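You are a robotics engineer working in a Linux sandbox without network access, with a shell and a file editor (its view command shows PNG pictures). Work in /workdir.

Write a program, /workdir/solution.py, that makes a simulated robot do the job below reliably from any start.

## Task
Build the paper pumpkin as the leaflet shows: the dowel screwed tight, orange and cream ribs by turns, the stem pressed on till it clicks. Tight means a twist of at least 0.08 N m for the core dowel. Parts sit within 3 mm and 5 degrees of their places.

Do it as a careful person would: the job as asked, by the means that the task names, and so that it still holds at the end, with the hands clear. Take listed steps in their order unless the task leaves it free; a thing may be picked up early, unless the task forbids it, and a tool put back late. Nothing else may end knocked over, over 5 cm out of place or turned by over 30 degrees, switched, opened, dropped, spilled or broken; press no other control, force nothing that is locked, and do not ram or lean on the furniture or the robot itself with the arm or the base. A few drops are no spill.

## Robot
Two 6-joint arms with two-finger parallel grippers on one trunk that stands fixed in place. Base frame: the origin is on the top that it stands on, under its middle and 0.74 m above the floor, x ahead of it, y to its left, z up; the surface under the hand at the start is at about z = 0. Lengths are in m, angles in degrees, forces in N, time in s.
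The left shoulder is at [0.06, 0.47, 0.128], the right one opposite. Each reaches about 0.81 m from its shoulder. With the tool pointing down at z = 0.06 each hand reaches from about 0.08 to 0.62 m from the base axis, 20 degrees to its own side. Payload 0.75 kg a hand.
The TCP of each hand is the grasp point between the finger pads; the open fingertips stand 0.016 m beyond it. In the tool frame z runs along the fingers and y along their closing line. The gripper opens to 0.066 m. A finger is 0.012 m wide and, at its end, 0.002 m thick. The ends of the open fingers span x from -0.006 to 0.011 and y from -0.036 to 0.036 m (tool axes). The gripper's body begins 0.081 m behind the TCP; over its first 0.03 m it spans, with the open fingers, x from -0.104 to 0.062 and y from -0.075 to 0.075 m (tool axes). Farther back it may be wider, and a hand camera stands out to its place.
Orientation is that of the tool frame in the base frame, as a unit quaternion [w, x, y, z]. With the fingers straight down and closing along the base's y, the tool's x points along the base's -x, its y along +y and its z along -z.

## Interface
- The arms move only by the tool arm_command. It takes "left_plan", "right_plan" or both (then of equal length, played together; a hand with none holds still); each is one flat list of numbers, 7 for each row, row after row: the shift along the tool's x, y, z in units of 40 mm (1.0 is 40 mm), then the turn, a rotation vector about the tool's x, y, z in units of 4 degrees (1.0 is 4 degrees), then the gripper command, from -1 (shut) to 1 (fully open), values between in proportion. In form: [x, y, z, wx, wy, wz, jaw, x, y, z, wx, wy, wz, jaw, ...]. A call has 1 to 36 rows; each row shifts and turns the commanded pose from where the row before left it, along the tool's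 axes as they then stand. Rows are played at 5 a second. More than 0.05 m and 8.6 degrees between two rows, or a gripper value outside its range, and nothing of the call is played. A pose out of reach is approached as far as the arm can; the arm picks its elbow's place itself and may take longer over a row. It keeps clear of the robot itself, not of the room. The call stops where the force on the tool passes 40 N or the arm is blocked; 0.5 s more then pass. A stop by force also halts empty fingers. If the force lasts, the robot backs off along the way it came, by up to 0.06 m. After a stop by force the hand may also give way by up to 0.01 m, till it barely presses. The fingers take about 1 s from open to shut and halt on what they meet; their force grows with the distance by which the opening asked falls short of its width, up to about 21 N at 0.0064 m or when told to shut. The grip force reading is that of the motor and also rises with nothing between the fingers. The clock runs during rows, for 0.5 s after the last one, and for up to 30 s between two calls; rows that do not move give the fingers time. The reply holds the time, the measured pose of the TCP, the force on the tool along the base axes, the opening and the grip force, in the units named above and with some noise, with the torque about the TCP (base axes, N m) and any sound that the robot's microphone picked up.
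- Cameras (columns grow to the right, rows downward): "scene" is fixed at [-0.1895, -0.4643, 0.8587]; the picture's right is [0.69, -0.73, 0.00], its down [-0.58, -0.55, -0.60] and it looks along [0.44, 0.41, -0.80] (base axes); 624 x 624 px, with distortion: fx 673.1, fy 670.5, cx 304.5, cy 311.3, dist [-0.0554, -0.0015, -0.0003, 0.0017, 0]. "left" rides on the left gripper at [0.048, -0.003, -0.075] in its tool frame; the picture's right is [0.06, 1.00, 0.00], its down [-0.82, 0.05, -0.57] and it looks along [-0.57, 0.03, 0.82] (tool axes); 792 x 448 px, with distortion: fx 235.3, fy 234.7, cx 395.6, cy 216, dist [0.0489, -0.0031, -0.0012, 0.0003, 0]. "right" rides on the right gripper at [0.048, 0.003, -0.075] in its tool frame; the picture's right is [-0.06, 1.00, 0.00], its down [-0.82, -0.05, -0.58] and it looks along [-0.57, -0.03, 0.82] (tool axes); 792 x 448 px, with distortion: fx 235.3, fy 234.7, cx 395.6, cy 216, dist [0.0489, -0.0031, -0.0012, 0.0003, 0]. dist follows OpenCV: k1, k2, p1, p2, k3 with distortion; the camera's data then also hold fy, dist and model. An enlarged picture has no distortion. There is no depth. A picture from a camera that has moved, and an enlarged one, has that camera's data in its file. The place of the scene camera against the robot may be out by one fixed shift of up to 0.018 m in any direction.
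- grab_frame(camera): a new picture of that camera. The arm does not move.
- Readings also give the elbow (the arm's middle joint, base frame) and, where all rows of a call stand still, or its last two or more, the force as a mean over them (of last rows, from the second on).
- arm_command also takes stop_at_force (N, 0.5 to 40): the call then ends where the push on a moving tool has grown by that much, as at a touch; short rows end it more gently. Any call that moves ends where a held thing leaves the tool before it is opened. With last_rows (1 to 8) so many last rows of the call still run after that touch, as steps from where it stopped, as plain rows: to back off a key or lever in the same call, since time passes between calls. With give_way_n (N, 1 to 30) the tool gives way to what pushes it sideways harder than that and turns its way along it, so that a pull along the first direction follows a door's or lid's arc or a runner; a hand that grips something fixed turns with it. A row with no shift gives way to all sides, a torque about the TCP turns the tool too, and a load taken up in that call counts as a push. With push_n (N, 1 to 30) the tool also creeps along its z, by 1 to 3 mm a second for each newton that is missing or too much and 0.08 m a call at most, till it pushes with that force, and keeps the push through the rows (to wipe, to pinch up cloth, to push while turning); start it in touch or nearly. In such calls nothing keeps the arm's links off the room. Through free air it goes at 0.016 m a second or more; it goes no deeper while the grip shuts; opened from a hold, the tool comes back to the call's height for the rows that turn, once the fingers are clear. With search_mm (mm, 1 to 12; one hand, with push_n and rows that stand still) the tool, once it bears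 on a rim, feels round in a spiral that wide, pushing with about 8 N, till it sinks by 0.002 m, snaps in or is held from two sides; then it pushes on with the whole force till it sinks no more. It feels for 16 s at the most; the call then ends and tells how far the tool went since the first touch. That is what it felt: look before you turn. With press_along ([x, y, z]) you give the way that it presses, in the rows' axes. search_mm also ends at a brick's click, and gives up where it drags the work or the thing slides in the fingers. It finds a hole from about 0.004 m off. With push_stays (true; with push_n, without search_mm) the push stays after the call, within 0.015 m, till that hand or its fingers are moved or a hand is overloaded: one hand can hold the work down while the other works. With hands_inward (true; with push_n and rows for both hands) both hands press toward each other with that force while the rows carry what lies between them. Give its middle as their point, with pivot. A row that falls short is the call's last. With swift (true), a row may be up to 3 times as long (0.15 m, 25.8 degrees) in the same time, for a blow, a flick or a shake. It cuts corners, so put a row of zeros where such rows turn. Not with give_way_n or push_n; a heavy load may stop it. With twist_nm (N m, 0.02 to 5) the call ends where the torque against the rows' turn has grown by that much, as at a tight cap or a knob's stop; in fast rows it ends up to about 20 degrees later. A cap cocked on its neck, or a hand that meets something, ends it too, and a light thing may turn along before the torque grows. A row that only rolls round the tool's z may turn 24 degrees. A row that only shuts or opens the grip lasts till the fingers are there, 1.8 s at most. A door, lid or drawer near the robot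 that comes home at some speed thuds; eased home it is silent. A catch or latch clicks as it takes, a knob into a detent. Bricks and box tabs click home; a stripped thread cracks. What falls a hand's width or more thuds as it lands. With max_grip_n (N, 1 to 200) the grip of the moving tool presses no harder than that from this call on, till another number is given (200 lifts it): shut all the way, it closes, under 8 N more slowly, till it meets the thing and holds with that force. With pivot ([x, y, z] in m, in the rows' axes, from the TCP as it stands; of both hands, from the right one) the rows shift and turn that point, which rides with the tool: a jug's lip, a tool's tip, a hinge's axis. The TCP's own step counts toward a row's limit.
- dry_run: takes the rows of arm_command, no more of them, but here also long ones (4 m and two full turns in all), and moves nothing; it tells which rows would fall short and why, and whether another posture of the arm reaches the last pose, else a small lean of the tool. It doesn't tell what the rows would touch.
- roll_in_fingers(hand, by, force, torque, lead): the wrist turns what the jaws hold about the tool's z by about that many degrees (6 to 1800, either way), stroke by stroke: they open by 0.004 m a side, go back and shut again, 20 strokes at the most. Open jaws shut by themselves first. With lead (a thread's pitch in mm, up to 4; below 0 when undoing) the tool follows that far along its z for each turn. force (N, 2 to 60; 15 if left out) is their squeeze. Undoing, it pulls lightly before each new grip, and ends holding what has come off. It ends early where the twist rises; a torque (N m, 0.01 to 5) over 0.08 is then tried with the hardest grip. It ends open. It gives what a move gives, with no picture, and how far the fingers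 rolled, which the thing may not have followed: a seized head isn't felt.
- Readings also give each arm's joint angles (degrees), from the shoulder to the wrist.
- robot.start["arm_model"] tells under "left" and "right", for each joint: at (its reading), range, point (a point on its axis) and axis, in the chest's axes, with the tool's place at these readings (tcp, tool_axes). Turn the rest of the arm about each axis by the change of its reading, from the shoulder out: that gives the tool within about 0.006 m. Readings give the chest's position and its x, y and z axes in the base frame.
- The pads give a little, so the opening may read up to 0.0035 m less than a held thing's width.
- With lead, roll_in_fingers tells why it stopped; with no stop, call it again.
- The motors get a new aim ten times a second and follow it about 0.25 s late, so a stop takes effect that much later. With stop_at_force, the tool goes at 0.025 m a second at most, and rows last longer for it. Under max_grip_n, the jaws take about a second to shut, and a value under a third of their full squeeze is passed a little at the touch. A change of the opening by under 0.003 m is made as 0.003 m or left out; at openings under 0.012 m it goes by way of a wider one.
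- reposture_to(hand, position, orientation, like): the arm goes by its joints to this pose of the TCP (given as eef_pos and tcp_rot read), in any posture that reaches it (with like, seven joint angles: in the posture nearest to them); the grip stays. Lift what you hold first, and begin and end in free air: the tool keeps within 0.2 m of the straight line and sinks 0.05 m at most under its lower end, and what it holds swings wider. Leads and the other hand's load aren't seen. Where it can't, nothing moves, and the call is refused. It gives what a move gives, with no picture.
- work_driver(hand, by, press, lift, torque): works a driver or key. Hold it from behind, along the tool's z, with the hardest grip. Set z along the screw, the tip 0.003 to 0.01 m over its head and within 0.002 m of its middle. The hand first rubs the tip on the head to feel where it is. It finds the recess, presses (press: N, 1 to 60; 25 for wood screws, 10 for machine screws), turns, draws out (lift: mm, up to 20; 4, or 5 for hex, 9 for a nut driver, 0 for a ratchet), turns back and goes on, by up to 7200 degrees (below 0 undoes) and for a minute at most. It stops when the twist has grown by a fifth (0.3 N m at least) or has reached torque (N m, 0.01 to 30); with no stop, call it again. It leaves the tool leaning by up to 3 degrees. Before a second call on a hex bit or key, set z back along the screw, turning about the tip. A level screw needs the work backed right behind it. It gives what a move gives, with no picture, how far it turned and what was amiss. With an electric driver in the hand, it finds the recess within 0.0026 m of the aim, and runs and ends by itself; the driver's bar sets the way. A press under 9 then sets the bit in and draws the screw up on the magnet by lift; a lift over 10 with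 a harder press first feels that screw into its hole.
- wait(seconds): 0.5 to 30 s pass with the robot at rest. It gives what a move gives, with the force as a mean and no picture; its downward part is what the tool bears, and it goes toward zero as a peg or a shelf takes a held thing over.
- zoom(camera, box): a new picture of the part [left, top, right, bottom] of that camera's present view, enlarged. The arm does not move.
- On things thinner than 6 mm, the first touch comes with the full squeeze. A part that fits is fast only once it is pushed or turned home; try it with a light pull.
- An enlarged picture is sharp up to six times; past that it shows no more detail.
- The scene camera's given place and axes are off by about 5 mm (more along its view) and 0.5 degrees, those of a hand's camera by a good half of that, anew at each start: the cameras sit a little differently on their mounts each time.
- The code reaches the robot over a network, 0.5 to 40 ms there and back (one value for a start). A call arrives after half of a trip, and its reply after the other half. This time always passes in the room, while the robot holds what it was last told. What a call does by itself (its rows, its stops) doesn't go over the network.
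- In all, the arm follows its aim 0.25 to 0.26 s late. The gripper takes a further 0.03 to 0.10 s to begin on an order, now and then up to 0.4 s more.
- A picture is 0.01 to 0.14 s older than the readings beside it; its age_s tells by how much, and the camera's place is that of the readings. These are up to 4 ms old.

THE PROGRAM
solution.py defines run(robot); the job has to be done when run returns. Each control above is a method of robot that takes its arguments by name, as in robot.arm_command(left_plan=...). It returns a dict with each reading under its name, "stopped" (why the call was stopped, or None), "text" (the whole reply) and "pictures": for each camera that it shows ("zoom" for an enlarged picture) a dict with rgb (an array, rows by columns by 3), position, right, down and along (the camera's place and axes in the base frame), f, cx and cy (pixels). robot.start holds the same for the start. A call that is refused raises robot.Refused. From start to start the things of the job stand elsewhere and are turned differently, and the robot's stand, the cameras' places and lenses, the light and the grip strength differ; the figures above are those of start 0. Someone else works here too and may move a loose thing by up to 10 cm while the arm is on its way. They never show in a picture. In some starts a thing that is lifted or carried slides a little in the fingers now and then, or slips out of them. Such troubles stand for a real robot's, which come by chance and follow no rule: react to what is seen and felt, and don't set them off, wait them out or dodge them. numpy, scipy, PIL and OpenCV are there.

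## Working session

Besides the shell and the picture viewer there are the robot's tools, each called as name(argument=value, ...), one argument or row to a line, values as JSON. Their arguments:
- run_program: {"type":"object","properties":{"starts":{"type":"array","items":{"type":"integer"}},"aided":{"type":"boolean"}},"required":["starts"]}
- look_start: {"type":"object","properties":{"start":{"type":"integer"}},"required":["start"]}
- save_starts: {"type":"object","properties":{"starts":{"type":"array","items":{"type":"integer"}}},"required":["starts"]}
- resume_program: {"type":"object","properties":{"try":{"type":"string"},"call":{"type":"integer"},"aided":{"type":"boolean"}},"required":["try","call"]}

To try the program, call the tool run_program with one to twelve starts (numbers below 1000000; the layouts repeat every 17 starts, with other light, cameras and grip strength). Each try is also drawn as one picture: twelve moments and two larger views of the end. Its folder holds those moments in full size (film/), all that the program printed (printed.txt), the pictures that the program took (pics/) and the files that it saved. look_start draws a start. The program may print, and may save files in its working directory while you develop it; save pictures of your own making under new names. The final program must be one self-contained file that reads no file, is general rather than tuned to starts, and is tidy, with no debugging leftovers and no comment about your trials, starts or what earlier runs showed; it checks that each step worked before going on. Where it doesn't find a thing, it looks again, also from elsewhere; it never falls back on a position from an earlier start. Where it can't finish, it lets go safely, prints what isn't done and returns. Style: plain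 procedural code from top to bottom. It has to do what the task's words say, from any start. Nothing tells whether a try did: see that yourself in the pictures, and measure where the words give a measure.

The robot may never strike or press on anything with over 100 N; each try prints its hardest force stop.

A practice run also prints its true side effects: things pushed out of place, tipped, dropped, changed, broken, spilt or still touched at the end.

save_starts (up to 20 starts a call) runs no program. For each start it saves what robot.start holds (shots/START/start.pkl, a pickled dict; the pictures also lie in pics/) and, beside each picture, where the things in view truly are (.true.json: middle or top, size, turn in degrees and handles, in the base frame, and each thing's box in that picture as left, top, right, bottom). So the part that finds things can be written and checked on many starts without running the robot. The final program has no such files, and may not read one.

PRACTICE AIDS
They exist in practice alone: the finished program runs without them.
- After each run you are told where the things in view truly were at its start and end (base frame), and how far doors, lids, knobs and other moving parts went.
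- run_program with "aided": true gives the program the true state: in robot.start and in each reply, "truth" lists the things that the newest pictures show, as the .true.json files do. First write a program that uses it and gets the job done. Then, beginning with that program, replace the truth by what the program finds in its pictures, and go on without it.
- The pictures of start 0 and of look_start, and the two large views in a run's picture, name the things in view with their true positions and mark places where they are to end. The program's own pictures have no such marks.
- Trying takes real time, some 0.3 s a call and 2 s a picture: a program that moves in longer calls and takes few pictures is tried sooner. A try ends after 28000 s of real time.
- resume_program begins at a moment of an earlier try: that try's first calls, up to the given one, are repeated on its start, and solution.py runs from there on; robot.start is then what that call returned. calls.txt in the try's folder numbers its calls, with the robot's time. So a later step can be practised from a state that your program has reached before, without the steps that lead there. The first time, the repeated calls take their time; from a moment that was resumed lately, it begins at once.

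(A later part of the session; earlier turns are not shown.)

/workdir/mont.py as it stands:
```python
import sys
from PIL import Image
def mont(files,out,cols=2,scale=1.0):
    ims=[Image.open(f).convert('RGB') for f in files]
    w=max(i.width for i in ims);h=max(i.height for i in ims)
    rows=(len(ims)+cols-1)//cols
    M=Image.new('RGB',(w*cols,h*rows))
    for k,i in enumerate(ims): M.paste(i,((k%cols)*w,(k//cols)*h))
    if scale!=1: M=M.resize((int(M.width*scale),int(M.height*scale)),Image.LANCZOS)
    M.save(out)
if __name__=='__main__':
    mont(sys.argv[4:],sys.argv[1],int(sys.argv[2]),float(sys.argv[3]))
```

View /workdir/v/a.png

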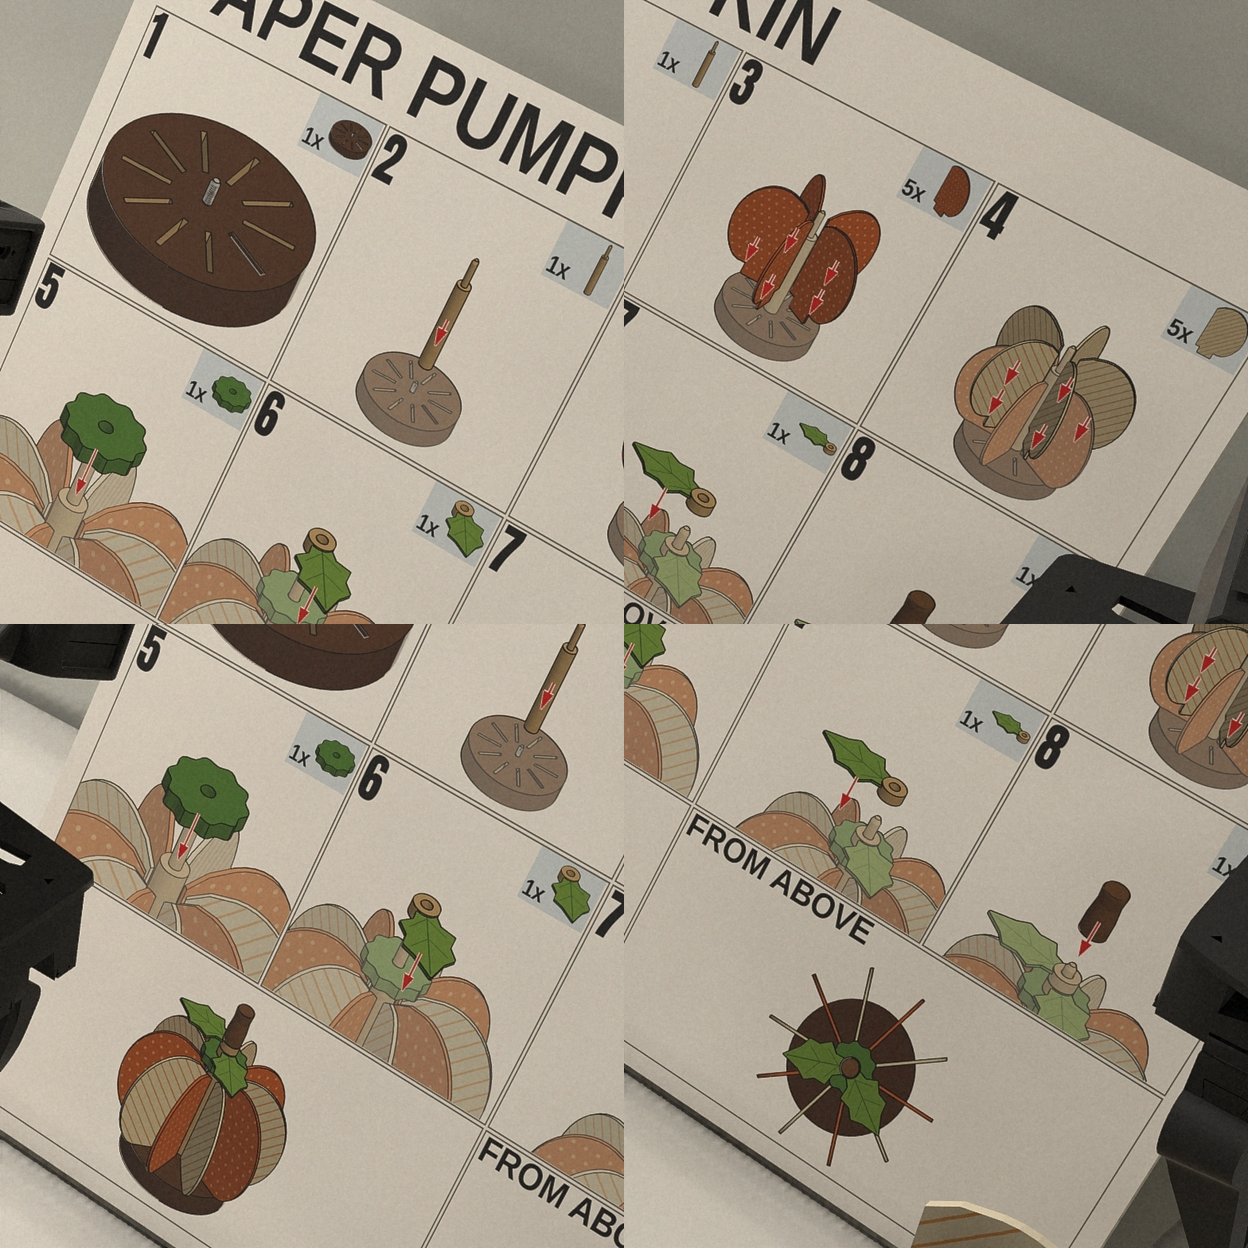

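View /workdir/v/b.png

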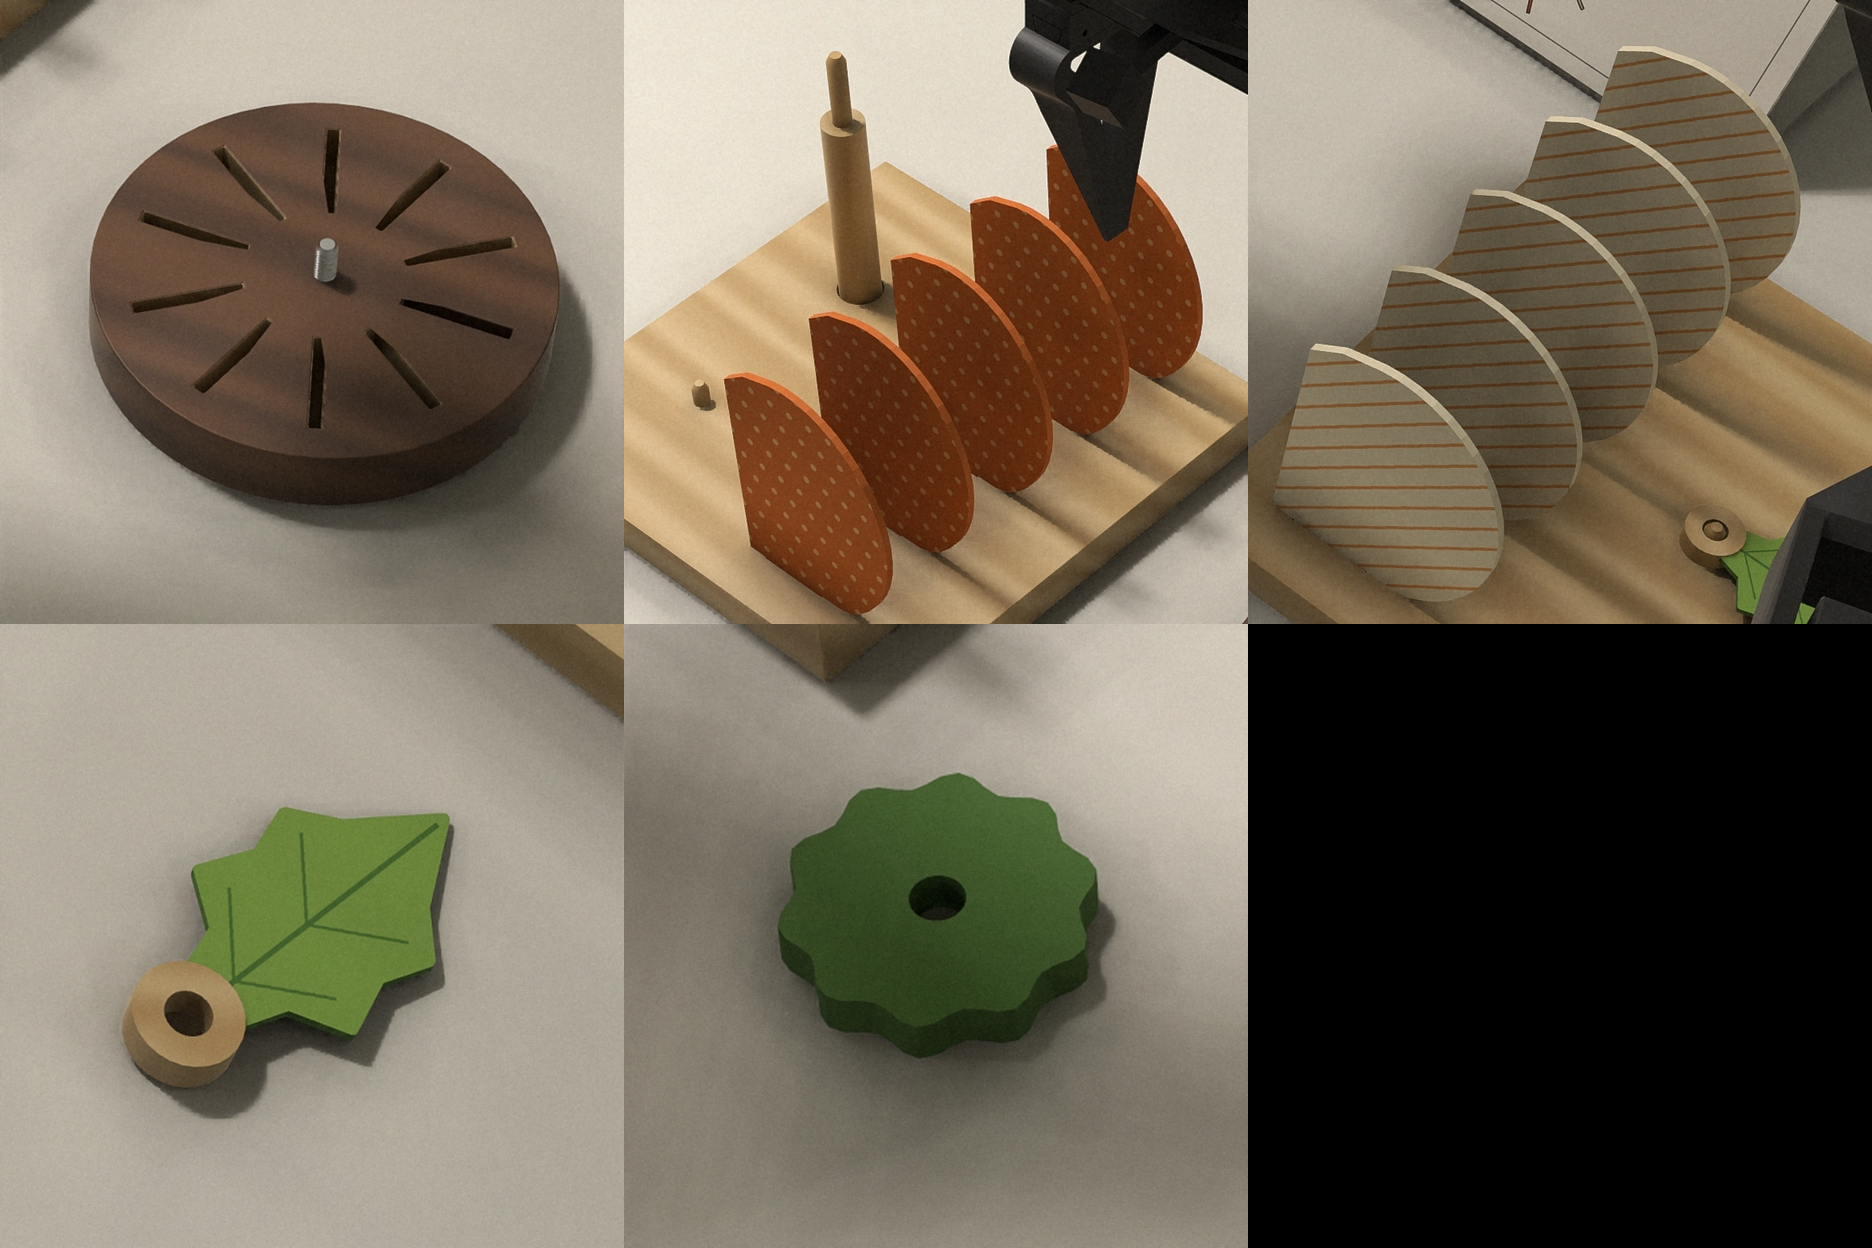

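View /workdir/runs/002_start0/film.png

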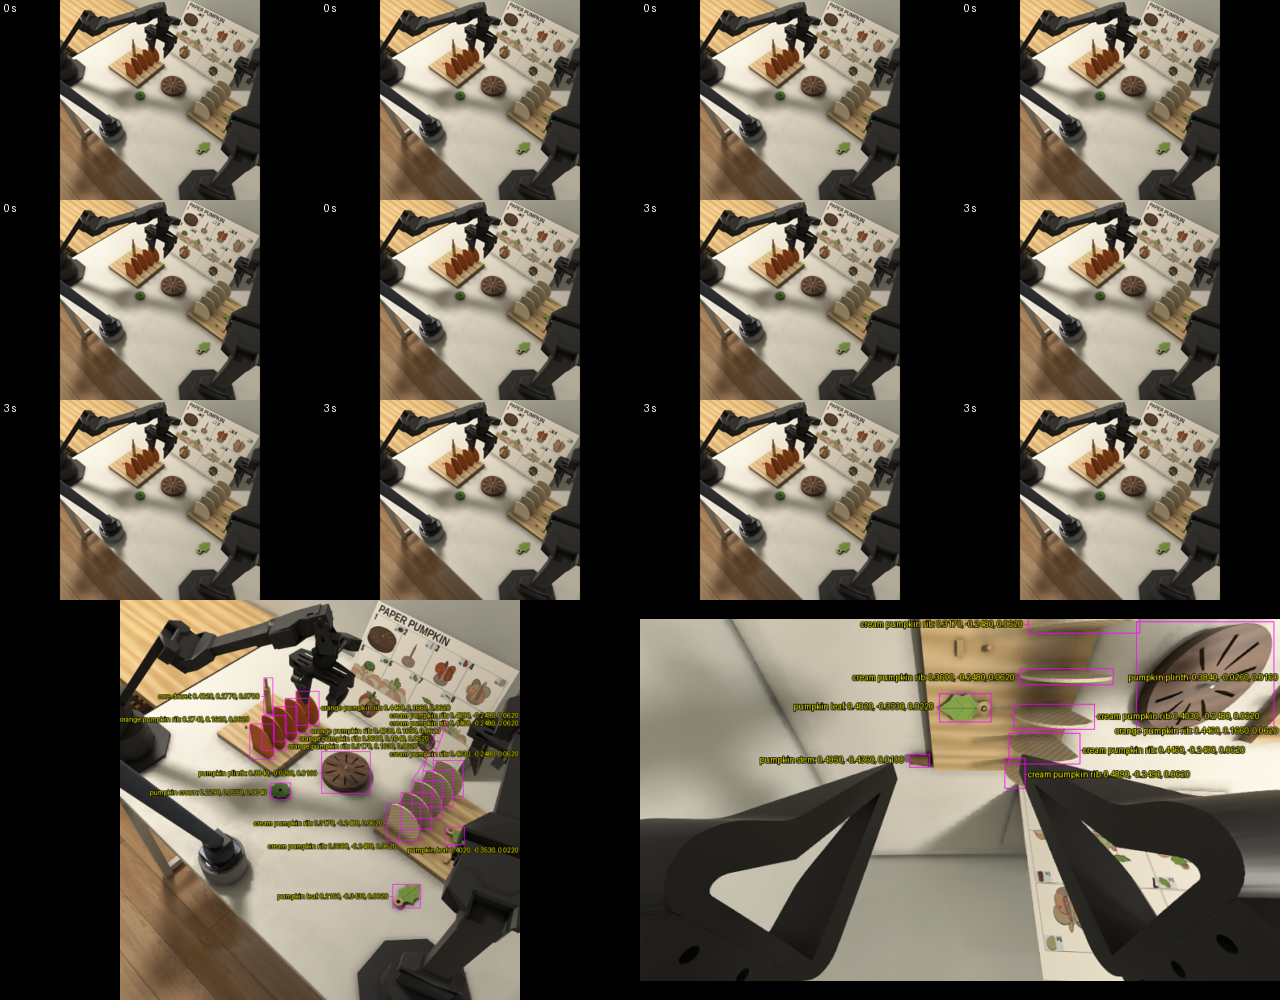

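```bash
cd /workdir; python3 - <<'E'
import json,glob,pickle
import numpy as np
from PIL import Image
fs=[]
for s in range(17):
    T={}
    for c in ['scene','left','right']:
        d=json.load(open(f'shots/{s}/pics/000_{c}.true.json'))
        if s==0 and c=='scene': print(str(d)[:600])
        L=d if isinstance(d,list) else d.get('things')
        for t in L: T[(t['name'],tuple(t['centre']))]=t
    st=pickle.load(open(f'shots/{s}/start.pkl','rb'))
    print('==',s,'L',st['left_eef_pos'],'R',st['right_eef_pos'],'cam',st['pictures']['scene']['position'])
    out=[]
    for n in ['orange pumpkin rib','cream pumpkin rib']:
        r=sorted([t for k,t in T.items() if k[0]==n],key=lambda t:t['centre'][0])
        out.append(f"{n[:3]}x{len(r)} {r[0]['centre'][:2]}..{r[-1]['centre'][:2]} y{r[0]['yaw']:.0f} {r[0]['size']}")
    for k,t in T.items():
        if 'rib' not in k[0]: out.append(f"{k[0].split()[-1]} {t['centre']} y{t['yaw']:.0f} t{t['tilt']}")
    print('  '+'; '.join(out).replace(', ',','))
    Image.fromarray(st['pictures']['scene']['rgb']).save(f'v/s{s}.png');fs.append(f'v/s{s}.png')
from mont import mont
mont(fs[1:10],'v/a.png',3,0.9); mont(fs[10:],'v/b.png',4,0.8)
E
```

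```text
{'time_s': 0.0, 'things': [{'name': 'pumpkin plinth', 'centre': [0.384, -0.026, 0.016], 'size': [0.124, 0.124, 0.032], 'yaw': -70.0, 'tilt': 0, 'foot_top_z': [0.0, 0.032], 'box': [314, 236, 390, 301]}, {'name': 'orange pumpkin rib', 'centre': [0.274, 0.162, 0.062], 'size': [0.079, 0.003, 0.114], 'yaw': -89.0, 'tilt': 0, 'foot_top_z': [0.005, 0.119], 'box': [202, 193, 240, 248]}, {'name': 'cream pumpkin rib', 'centre': [0.317, -0.248, 0.062], 'size': [0.079, 0.003, 0.114], 'yaw': -90.0, 'tilt': 0, 'foot_top_z': [0.005, 0.119], 'box': [416, 317, 468, 375]}, {'name': 'orange pumpkin rib', 'centre
== 0 L [0.3526, 0.0361, 0.2138] R [0.3866, -0.3643, 0.2615] cam [-0.1895 -0.4643  0.8587]
  orax5 [0.274,0.162]..[0.446,0.166] y-89 [0.079,0.003,0.114]; crex5 [0.317,-0.248]..[0.489,-0.249] y-90 [0.079,0.003,0.114]; plinth [0.384,-0.026,0.016] y-70 t0; crown [0.229,0.055,0.004] y-142 t0; leaf [0.216,-0.343,0.002] y-9 t5; leaf [0.402,-0.353,0.022] y-90 t0; dowel [0.402,0.277,0.07] y91 t0; stem [0.495,-0.436,0.01] y177 t92
== 1 L [0.29, -0.01, 0.2159] R [0.3828, -0.3877, 0.2512] cam [-0.5208  1.0709  1.0471]
  orax5 [0.237,0.142]..[0.409,0.148] y-88 [0.079,0.003,0.114]; crex5 [0.221,-0.268]..[0.391,-0.241] y-81 [0.079,0.003,0.114]; plinth [0.309,-0.056,0.016] y-103 t0; crown [0.24,0.311,0.018] y-3 t39; leaf [0.245,-0.444,0.014] y-83 t23; leaf [0.322,-0.358,0.022] y-81 t0; dowel [0.364,0.259,0.07] y92 t0; stem [0.482,-0.39,0.017] y81 t0
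== 2 L [0.2899, -0.0076, 0.2142] R [0.2914, -0.2997, 0.3374] cam [0.0856 0.0358 1.0167]
  orax5 [0.237,0.158]..[0.409,0.158] y-90 [0.079,0.003,0.114]; crex5 [0.237,-0.248]..[0.409,-0.248] y-90 [0.079,0.003,0.114]; plinth [0.3,-0.072,0.016] y-87 t0; crown [0.421,0.056,0.004] y72 t0; leaf [0.239,-0.374,0.022] y23 t0; leaf [0.323,-0.353,0.022] y-90 t0; dowel [0.368,0.27,0.07] y90 t0; stem [0.413,-0.429,0.017] y143 t0
== 3 L [0.2898, 0.0115, 0.2146] R [0.3069, -0.2838, 0.2946] cam [-0.464  0.879  1.351]
  orax5 [0.237,0.158]..[0.409,0.158] y-90 [0.079,0.003,0.114]; crex5 [0.237,-0.248]..[0.409,-0.248] y-90 [0.079,0.003,0.114]; plinth [0.28,-0.028,0.016] y-66 t0; crown [0.402,0.326,0.018] y22 t38; leaf [0.205,-0.38,0.014] y-53 t21; leaf [0.323,-0.353,0.022] y-90 t0; dowel [0.368,0.27,0.07] y90 t0; stem [0.396,-0.428,0.017] y126 t0
== 4 L [0.2895, 0.0189, 0.2145] R [0.314, -0.2771, 0.3237] cam [-0.5835  1.5199  1.2949]
  orax5 [0.257,0.147]..[0.429,0.153] y-88 [0.079,0.003,0.114]; crex5 [0.226,-0.225]..[0.394,-0.265] y-103 [0.079,0.003,0.114]; plinth [0.279,-0.014,0.016] y-109 t0; crown [0.203,0.169,0.004] y114 t0; leaf [0.147,-0.329,0.002] y32 t5; leaf [0.286,-0.347,0.022] y-103 t0; dowel [0.384,0.264,0.07] y92 t0; stem [0.379,-0.417,0.035] y-133 t0
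== 5 L [0.2868, 0.0451, 0.2656] R [0.3553, -0.2871, 0.2777] cam [ 0.0376 -0.0138  0.9997]
  orax5 [0.242,0.146]..[0.414,0.142] y-91 [0.079,0.003,0.114]; crex5 [0.252,-0.26]..[0.424,-0.254] y-88 [0.079,0.003,0.114]; plinth [0.31,-0.032,0.016] y-74 t0; crown [0.176,0.243,0.004] y33 t0; leaf [0.193,-0.327,0.002] y125 t5; leaf [0.342,-0.362,0.022] y-88 t0; dowel [0.375,0.255,0.07] y89 t0; stem [0.45,-0.36,0.035] y-10 t0
== 6 L [0.352, 0.0422, 0.2141] R [0.3137, -0.317, 0.2939] cam [0.0559 0.1568 0.9722]
  orax5 [0.241,0.155]..[0.413,0.156] y-90 [0.079,0.003,0.114]; crex5 [0.238,-0.266]..[0.409,-0.245] y-83 [0.079,0.003,0.114]; plinth [0.306,-0.072,0.016] y-114 t0; crown [0.18,0.13,0.004] y-97 t0; leaf [0.268,-0.436,0.014] y132 t17; leaf [0.336,-0.36,0.022] y-83 t0; dowel [0.371,0.268,0.07] y90 t0; stem [0.487,-0.362,0.017] y-34 t0
== 7 L [0.3958, 0.4699, 0.2042] R [0.2921, -0.2995, 0.3146] cam [-0.2647  0.5815  1.2367]
  orax5 [0.217,0.144]..[0.386,0.174] y-80 [0.079,0.003,0.114]; crex5 [0.21,-0.258]..[0.382,-0.25] y-87 [0.079,0.003,0.114]; plinth [0.283,-0.025,0.016] y-104 t0; crown [0.201,0.319,0.015] y-21 t29; leaf [0.222,-0.368,0.022] y176 t0; leaf [0.301,-0.359,0.022] y-87 t0; dowel [0.326,0.277,0.07] y100 t0; stem [0.359,-0.454,0.017] y-114 t0
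== 8 L [0.2899, 0.0207, 0.2138] R [0.3219, -0.2678, 0.2908] cam [-0.3552  1.09    1.099 ]
  orax5 [0.287,0.171]..[0.459,0.159] y-94 [0.079,0.003,0.114]; crex5 [0.295,-0.244]..[0.467,-0.245] y-90 [0.079,0.003,0.114]; plinth [0.323,-0.016,0.016] y-89 t0; crown [0.211,0.031,0.004] y12 t0; leaf [0.254,-0.394,0.011] y72 t21; leaf [0.38,-0.35,0.022] y-90 t0; dowel [0.426,0.274,0.07] y86 t0; stem [0.437,-0.437,0.017] y90 t0
== 9 L [0.3509, 0.0489, 0.2138] R [0.3135, -0.2775, 0.2561] cam [-0.3432  1.1314  1.0433]
  orax5 [0.287,0.158]..[0.459,0.158] y-90 [0.079,0.003,0.114]; crex5 [0.26,-0.259]..[0.431,-0.241] y-84 [0.079,0.003,0.114]; plinth [0.343,-0.044,0.016] y-88 t0; crown [0.449,0.065,0.004] y97 t0; leaf [0.244,-0.448,0.011] y-132 t25; leaf [0.356,-0.354,0.022] y-84 t0; dowel [0.418,0.27,0.07] y90 t0; stem [0.49,-0.407,0.01] y-114 t92
== 10 L [0.2904, -0.0038, 0.2143] R [0.2867, -0.3048, 0.3471] cam [-0.5584  1.5717  1.1844]
  orax5 [0.276,0.158]..[0.447,0.141] y-96 [0.079,0.003,0.114]; crex5 [0.298,-0.267]..[0.469,-0.242] y-82 [0.079,0.003,0.114]; plinth [0.324,-0.065,0.016] y-95 t0; crown [0.193,0.177,0.004] y-54 t0; leaf [0.218,-0.397,0.002] y-127 t5; leaf [0.398,-0.359,0.022] y-82 t0; dowel [0.418,0.257,0.07] y84 t0; stem [0.427,-0.423,0.017] y-73 t0
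== 11 L [0.29, 0.015, 0.2144] R [0.2726, -0.2263, 0.3269] cam [-0.5013  0.7049  1.3813]
  orax5 [0.249,0.145]..[0.421,0.156] y-86 [0.079,0.003,0.114]; crex5 [0.273,-0.247]..[0.445,-0.247] y-90 [0.079,0.003,0.114]; plinth [0.313,-0.027,0.016] y-67 t0; crown [0.443,-0.006,0.004] y-91 t0; leaf [0.151,-0.346,0.002] y120 t5; leaf [0.359,-0.352,0.022] y-90 t0; dowel [0.373,0.266,0.07] y94 t0; stem [0.363,-0.446,0.017] y96 t0
== 12 L [0.2896, 0.0242, 0.2602] R [0.3387, -0.342, 0.3045] cam [-0.1949 -0.4864  0.78  ]
  orax5 [0.214,0.174]..[0.379,0.128] y-106 [0.079,0.003,0.114]; crex5 [0.238,-0.245]..[0.408,-0.269] y-98 [0.079,0.003,0.114]; plinth [0.292,-0.06,0.016] y-73 t0; crown [0.273,0.066,0.004] y-160 t0; leaf [0.171,-0.334,0.002] y114 t5; leaf [0.308,-0.361,0.022] y-98 t0; dowel [0.37,0.247,0.07] y74 t0; stem [0.383,-0.341,0.035] y-119 t0
== 13 L [0.2902, -0.0058, 0.2141] R [0.3511, -0.3599, 0.2397] cam [-0.0442  0.3486  0.8678]
  orax5 [0.254,0.158]..[0.426,0.166] y-87 [0.079,0.003,0.114]; crex5 [0.22,-0.269]..[0.389,-0.241] y-81 [0.079,0.003,0.114]; plinth [0.324,-0.04,0.016] y-100 t0; crown [0.168,0.096,0.004] y-147 t0; leaf [0.253,-0.408,0.021] y127 t11; leaf [0.322,-0.358,0.022] y-81 t0; dowel [0.38,0.276,0.07] y93 t0; stem [0.478,-0.404,0.017] y-87 t0
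== 14 L [0.2901, 0.0055, 0.2137] R [0.3258, -0.263, 0.2663] cam [-0.3802  1.3822  1.5279]
  orax5 [0.228,0.166]..[0.4,0.159] y-92 [0.079,0.003,0.114]; crex5 [0.193,-0.286]..[0.353,-0.223] y-69 [0.079,0.003,0.114]; plinth [0.337,-0.057,0.016] y-98 t0; crown [0.314,0.078,0.004] y-104 t0; leaf [0.219,-0.474,0.01] y-91 t27; leaf [0.311,-0.353,0.022] y-69 t0; dowel [0.364,0.273,0.07] y88 t0; stem [0.395,-0.359,0.035] y7 t0
== 15 L [0.3508, 0.0538, 0.2148] R [0.3098, -0.2816, 0.2739] cam [-0.5626  1.3177  1.5005]
  orax5 [0.296,0.148]..[0.465,0.177] y-80 [0.079,0.003,0.114]; crex5 [0.256,-0.26]..[0.427,-0.243] y-84 [0.079,0.003,0.114]; plinth [0.397,-0.076,0.016] y-68 t0; crown [0.195,0.019,0.004] y-60 t0; leaf [0.282,-0.363,0.022] y-84 t0; leaf [0.352,-0.356,0.022] y-84 t0; dowel [0.406,0.281,0.07] y100 t0; stem [0.553,-0.296,0.017] y47 t0
== 16 L [0.2901, -0.0045, 0.2144] R [0.2818, -0.2149, 0.3112] cam [-0.4632  0.72    1.3994]
  orax5 [0.237,0.158]..[0.409,0.158] y-90 [0.079,0.003,0.114]; crex5 [0.263,-0.256]..[0.434,-0.27] y-95 [0.079,0.003,0.114]; plinth [0.282,-0.033,0.016] y-115 t0; crown [0.177,0.195,0.004] y-101 t0; leaf [0.153,-0.359,0.002] y170 t5; leaf [0.34,-0.368,0.022] y-95 t0; dowel [0.368,0.27,0.07] y90 t0; stem [0.386,-0.371,0.035] y110 t0
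```

View /workdir/v/a.png

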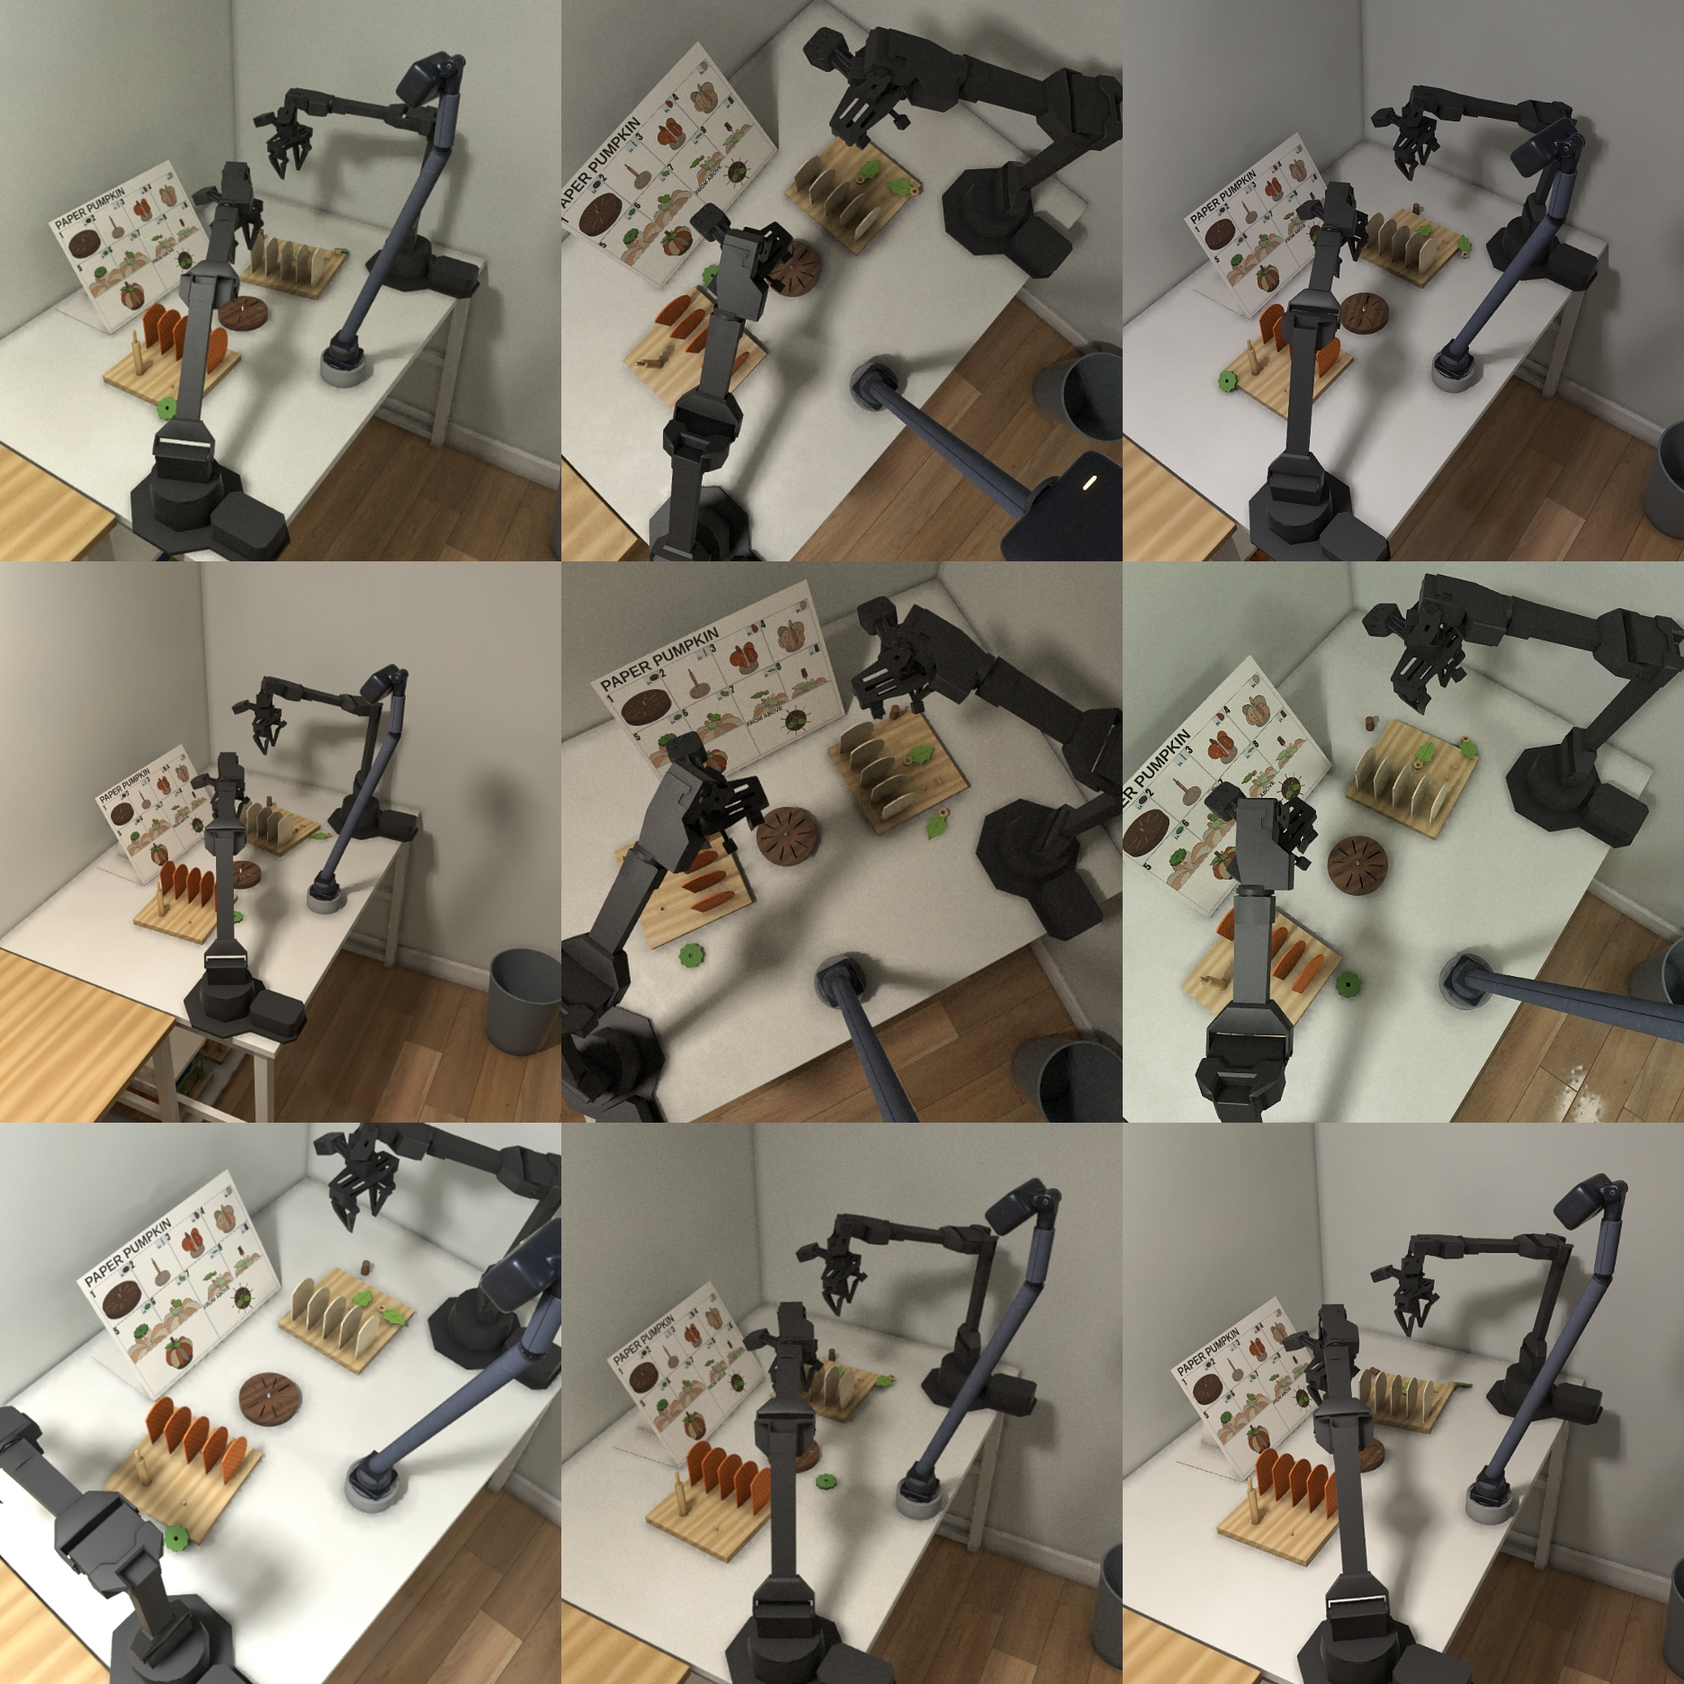

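View /workdir/v/b.png

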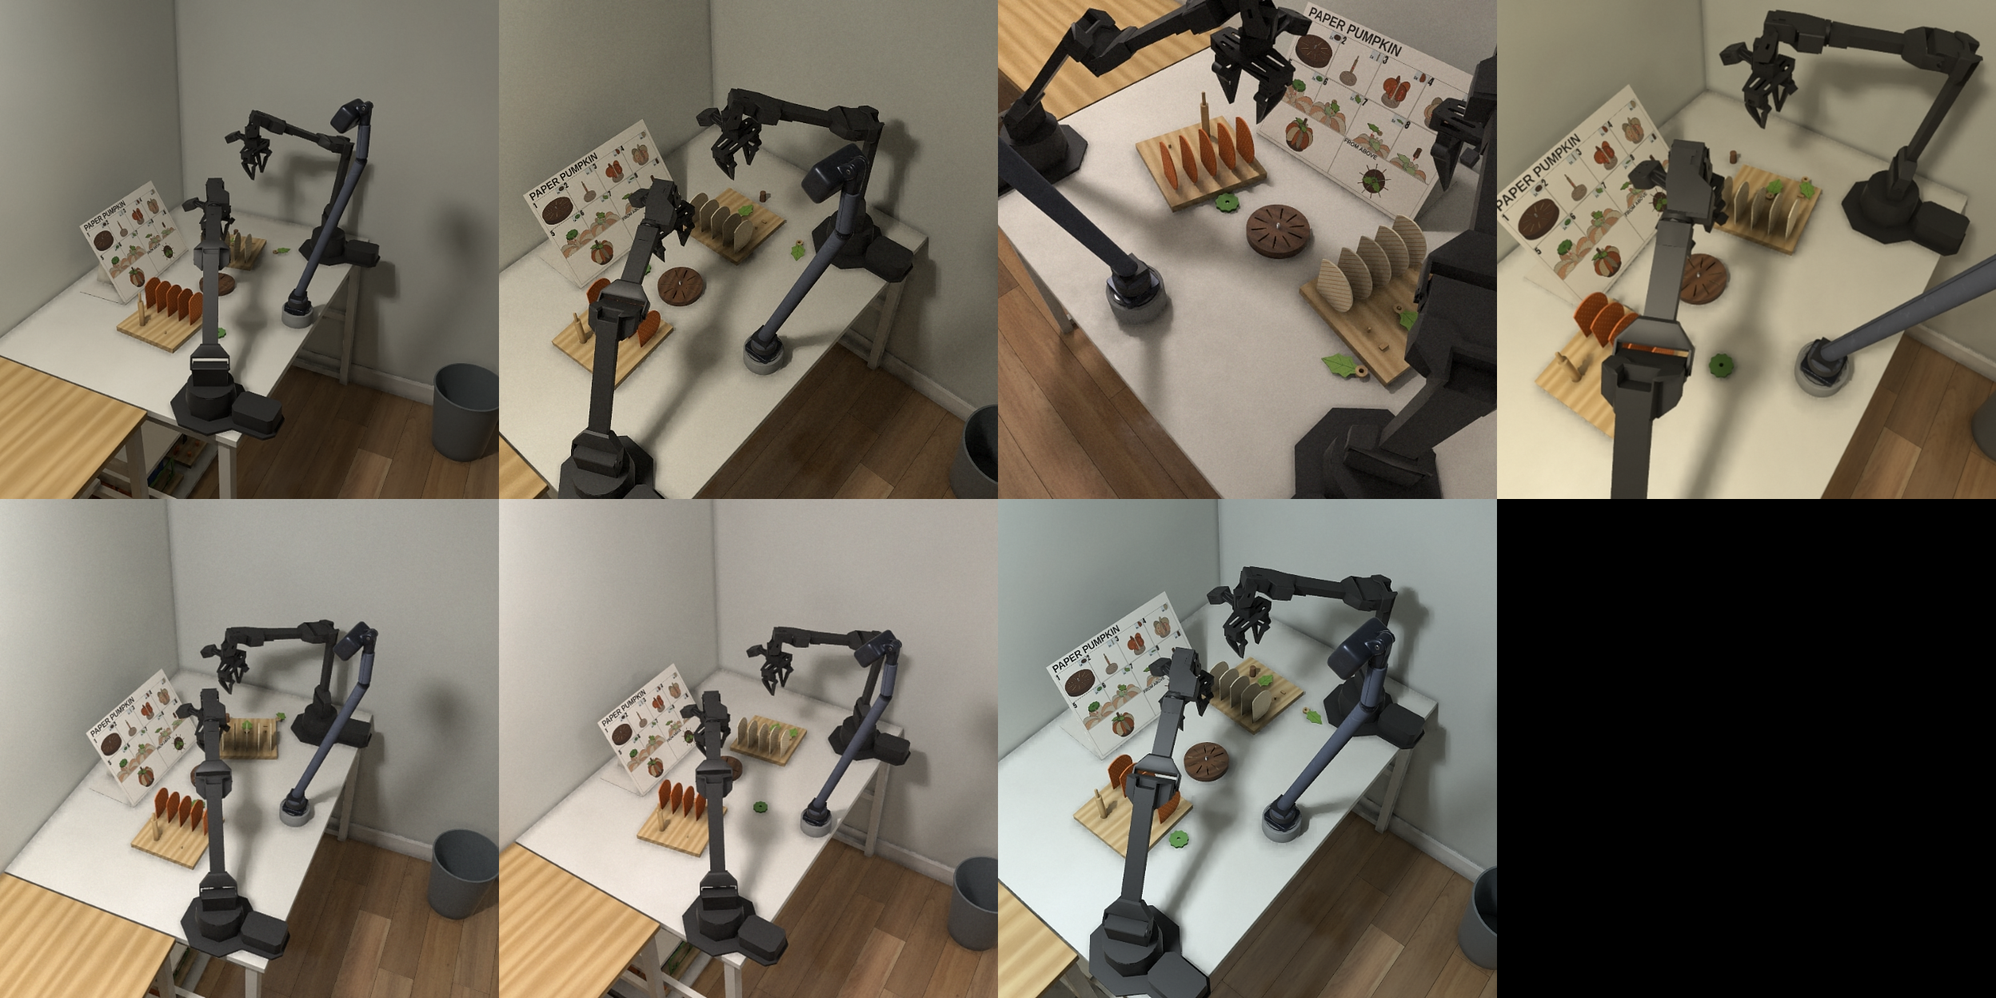

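```bash
cd /workdir; cat > solution.py <<'E'
import numpy as np, pickle, time
from scipy.spatial.transform import Rotation as Rot
from PIL import Image
np.set_printoptions(precision=2,suppress=True,linewidth=200)
def pose(r,h):
    T=np.eye(4); q=r[h+'_tcp_rot']; T[:3,:3]=Rot.from_quat([q[1],q[2],q[3],q[0]]).as_matrix(); T[:3,3]=r[h+'_eef_pos']; return T
def run(robot):
    s=robot.start; h='left'
    C=pose(s,h); log=[]
    def go(rows,**k):
        nonlocal C
        t=time.time()
        r=robot.arm_command(left_plan=[float(x) for row in rows for x in row],**k)
        for row in rows:
            D=np.eye(4);D[:3,3]=np.array(row[:3])*.04;D[:3,:3]=Rot.from_rotvec(np.radians(np.array(row[3:6])*4)).as_matrix();C=C@D
        M=pose(r,h)
        print(f'{time.time()-t:.2f}',r['time'],'cmd',C[:3,3]*1e3,'err',(M[:3,3]-C[:3,3])*1e3,np.degrees(Rot.from_matrix(M[:3,:3]@C[:3,:3].T).as_rotvec()),'F',r[h+'_ft_force'],list(r.get('pictures',{}).keys()),r['stopped'])
        return r
    z=[0,0,0,0,0,0,1]
    r=go([z]); print(r['text'])
    go([z]*3)
    go([[0,0,-.5,0,0,0,1]]*2); go([z])
    go([[0,0,.5,0,0,0,1]]*2); go([z])
    for i in range(8): go([[0,0.025,0,0,0,0,1]])
    for i in range(12): go([[0,-0.025,0,0,0,0,1]])
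    for i in range(8): go([[0,0,-0.05,0,0,0,1]])
    for i in range(10): go([[0,0,0.05,0,0,0,1]])
    t=time.time();r=robot.grab_frame(camera='left');print(time.time()-t,{k:v for k,v in r.items() if k!='pictures'},{k:v for k,v in r['pictures']['left'].items() if k!='rgb'})
    t=time.time();r=robot.zoom(camera='left',box=[260,50,400,190]);print(time.time()-t,r['pictures']['zoom']['rgb'].shape,{k:v for k,v in r['pictures']['zoom'].items() if k!='rgb'})
    t=time.time();r=robot.zoom(camera='left',box=[200,0,596,224]);print(time.time()-t,r['pictures']['zoom']['rgb'].shape,{k:v for k,v in r['pictures']['zoom'].items() if k!='rgb'})
    r=robot.dry_run(left_plan=[0,0,-10,0,0,0,1]);print(r)
E
```

```text
(no output)
```

run_program(
  starts=[0],
)

```text
start 0: the program ran to its end; ended at 33 s after 48 calls; force stops 0; side effects: none; picture: runs/003_start0/film.png
truly, at the start (base frame, m): pumpkin plinth middle [0.384, -0.026, 0.016], turned -70.0 degrees; orange pumpkin rib middle [0.274, 0.162, 0.062], turned -89.0 degrees; cream pumpkin rib middle [0.317, -0.248, 0.062], turned -90.0 degrees; orange pumpkin rib middle [0.317, 0.163, 0.062], turned -89.0 degrees; cream pumpkin rib middle [0.36, -0.248, 0.062], turned -90.0 degrees; orange pumpkin rib middle [0.36, 0.164, 0.062], turned -89.0 degrees; cream pumpkin rib middle [0.403, -0.248, 0.062], turned -90.0 degrees; orange pumpkin rib middle [0.403, 0.165, 0.062], turned -89.0 degrees; cream pumpkin rib middle [0.446, -0.248, 0.062], turned -90.0 degrees; orange pumpkin rib middle [0.446, 0.166, 0.062], turned -89.0 degrees; cream pumpkin rib middle [0.489, -0.249, 0.062], turned -90.0 degrees; pumpkin crown middle [0.229, 0.055, 0.004], turned -142.0 degrees; pumpkin leaf middle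 [0.216, -0.343, 0.002], turned -9.0 degrees; pumpkin leaf middle [0.402, -0.353, 0.022], turned -90.0 degrees; core dowel middle [0.402, 0.277, 0.07], turned 91.0 degrees; pumpkin stem middle [0.495, -0.436, 0.01], turned 177.0 degrees
truly, at the end (base frame, m): pumpkin plinth middle [0.384, -0.026, 0.016], turned -70.0 degrees; orange pumpkin rib middle [0.274, 0.162, 0.062], turned -89.0 degrees; cream pumpkin rib middle [0.317, -0.248, 0.062], turned -90.0 degrees; orange pumpkin rib middle [0.317, 0.163, 0.062], turned -89.0 degrees; cream pumpkin rib middle [0.36, -0.248, 0.062], turned -90.0 degrees; orange pumpkin rib middle [0.36, 0.164, 0.062], turned -89.0 degrees; cream pumpkin rib middle [0.403, -0.248, 0.062], turned -90.0 degrees; orange pumpkin rib middle [0.403, 0.165, 0.062], turned -89.0 degrees; cream pumpkin rib middle [0.446, -0.248, 0.062], turned -90.0 degrees; orange pumpkin rib middle [0.446, 0.166, 0.062], turned -89.0 degrees; cream pumpkin rib middle [0.489, -0.249, 0.062], turned -90.0 degrees; pumpkin crown middle [0.229, 0.055, 0.004], turned -142.0 degrees; pumpkin leaf middle [0.216, -0.343, 0.002], turned -9.0 degrees; pumpkin leaf middle [0.402, -0.353, 0.022], turned -90.0 degrees; core dowel middle [0.402, 0.277, 0.07], turned 91.0 degrees; pumpkin stem middle [0.495, -0.436, 0.01], turned 177.0 degrees
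 31.9  227.74] err [ -1.2    3.3  -20.74] [-0.46 -0.23 -0.11] F [-9.2, 15.3, -6.8] [] None
0.63 25.4 cmd [352.72  31.88 229.74] err [ -1.22   3.62 -20.54] [-0.46 -0.34 -0.12] F [-8.8, 14.9, -7.8] [] None
0.58 26.1 cmd [352.7   31.9  227.74] err [ -0.9    3.1  -18.94] [-0.46 -0.23 -0.11] F [-2.6, 4.6, 0.1] [] None
1.27 26.8 cmd [352.69  31.93 225.74] err [ -0.49   2.17 -17.54] [-0.69 -0.46 -0.12] F [2.1, -2.8, 4.7] [] None
0.61 27.6 cmd [352.67  31.96 223.74] err [ -0.17   1.74 -20.54] [-0.46 -0.23 -0.11] F [4.4, -4.4, 5.3] [] None
0.61 28.3 cmd [352.66  31.99 221.74] err [ -0.36   1.71 -24.94] [-0.    0.   -0.11] F [6.1, -8.8, 4.8] [] None
0.69 29.1 cmd [352.64  32.02 219.74] err [ -0.04   1.18 -24.74] [-0.12 -0.11 -0.11] F [5.5, -8.5, 4.7] [] None
0.64 29.8 cmd [352.62  32.04 217.74] err [  0.08   1.46 -26.94] [ 0.23  0.12 -0.11] F [6.2, -9.9, 4.6] [] None
0.65 30.5 cmd [352.61  32.07 215.74] err [  0.19   1.03 -31.14] [ 0.46  0.34 -0.11] F [8.4, -12.7, 5.0] [] None
0.66 31.3 cmd [352.59  32.1  213.74] err [  0.41   0.8  -31.14] [ 0.46  0.34 -0.11] F [9.7, -13.1, 5.3] [] None
1.40 32.0 cmd [352.58  32.13 211.74] err [  0.42   0.77 -31.54] [ 0.57  0.46 -0.11] F [9.2, -13.2, 4.3] [] None
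0.59 32.7 cmd [352.56  32.16 209.74] err [  0.54   0.74 -33.34] [ 0.8   0.57 -0.11] F [9.3, -14.5, 4.9] [] None
0.9810419082641602 {'stopped': None, 'text': 'taken', 'taken': ''} {'position': array([0.31, 0.03, 0.25]), 'right': array([-0.06,  1.  ,  0.03]), 'down': array([0.83, 0.03, 0.56]), 'along': array([ 0.56,  0.06, -0.83]), 'f': 235.3, 'cx': 395.6, 'cy': 216.0, 'fy': 234.7, 'dist': array([ 0.05, -0.  , -0.  ,  0.  ,  0.  ]), 'model': 'radial', 'age_s': 0.041}
0.7095353603363037 (447, 792, 3) {'position': array([0.31, 0.03, 0.25]), 'right': array([-0.06,  1.  ,  0.03]), 'down': array([0.83, 0.03, 0.56]), 'along': array([ 0.56,  0.06, -0.83]), 'f': 769.2, 'cx': 606.9, 'cy': 530.7, 'age_s': 0.038}
0.7170314788818359 (447, 792, 3) {'position': array([0.31, 0.03, 0.25]), 'right': array([-0.06,  1.  ,  0.03]), 'down': array([0.83, 0.03, 0.56]), 'along': array([ 0.56,  0.06, -0.83]), 'f': 485.3, 'cx': 391.6, 'cy': 430.0, 'age_s': 0.034}
{'stopped': None, 'text': 'left hand would fall short: row 1 (row 1: the arm is stretched; short by 0.36 m and 0.0 degrees; no clear posture reaches the last pose from here)', 'left hand would fall short': 'row 1 (row 1: the arm is stretched; short by 0.36 m and 0.0 degrees; no clear posture reaches the last pose from here)', 'pictures': {}}
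```

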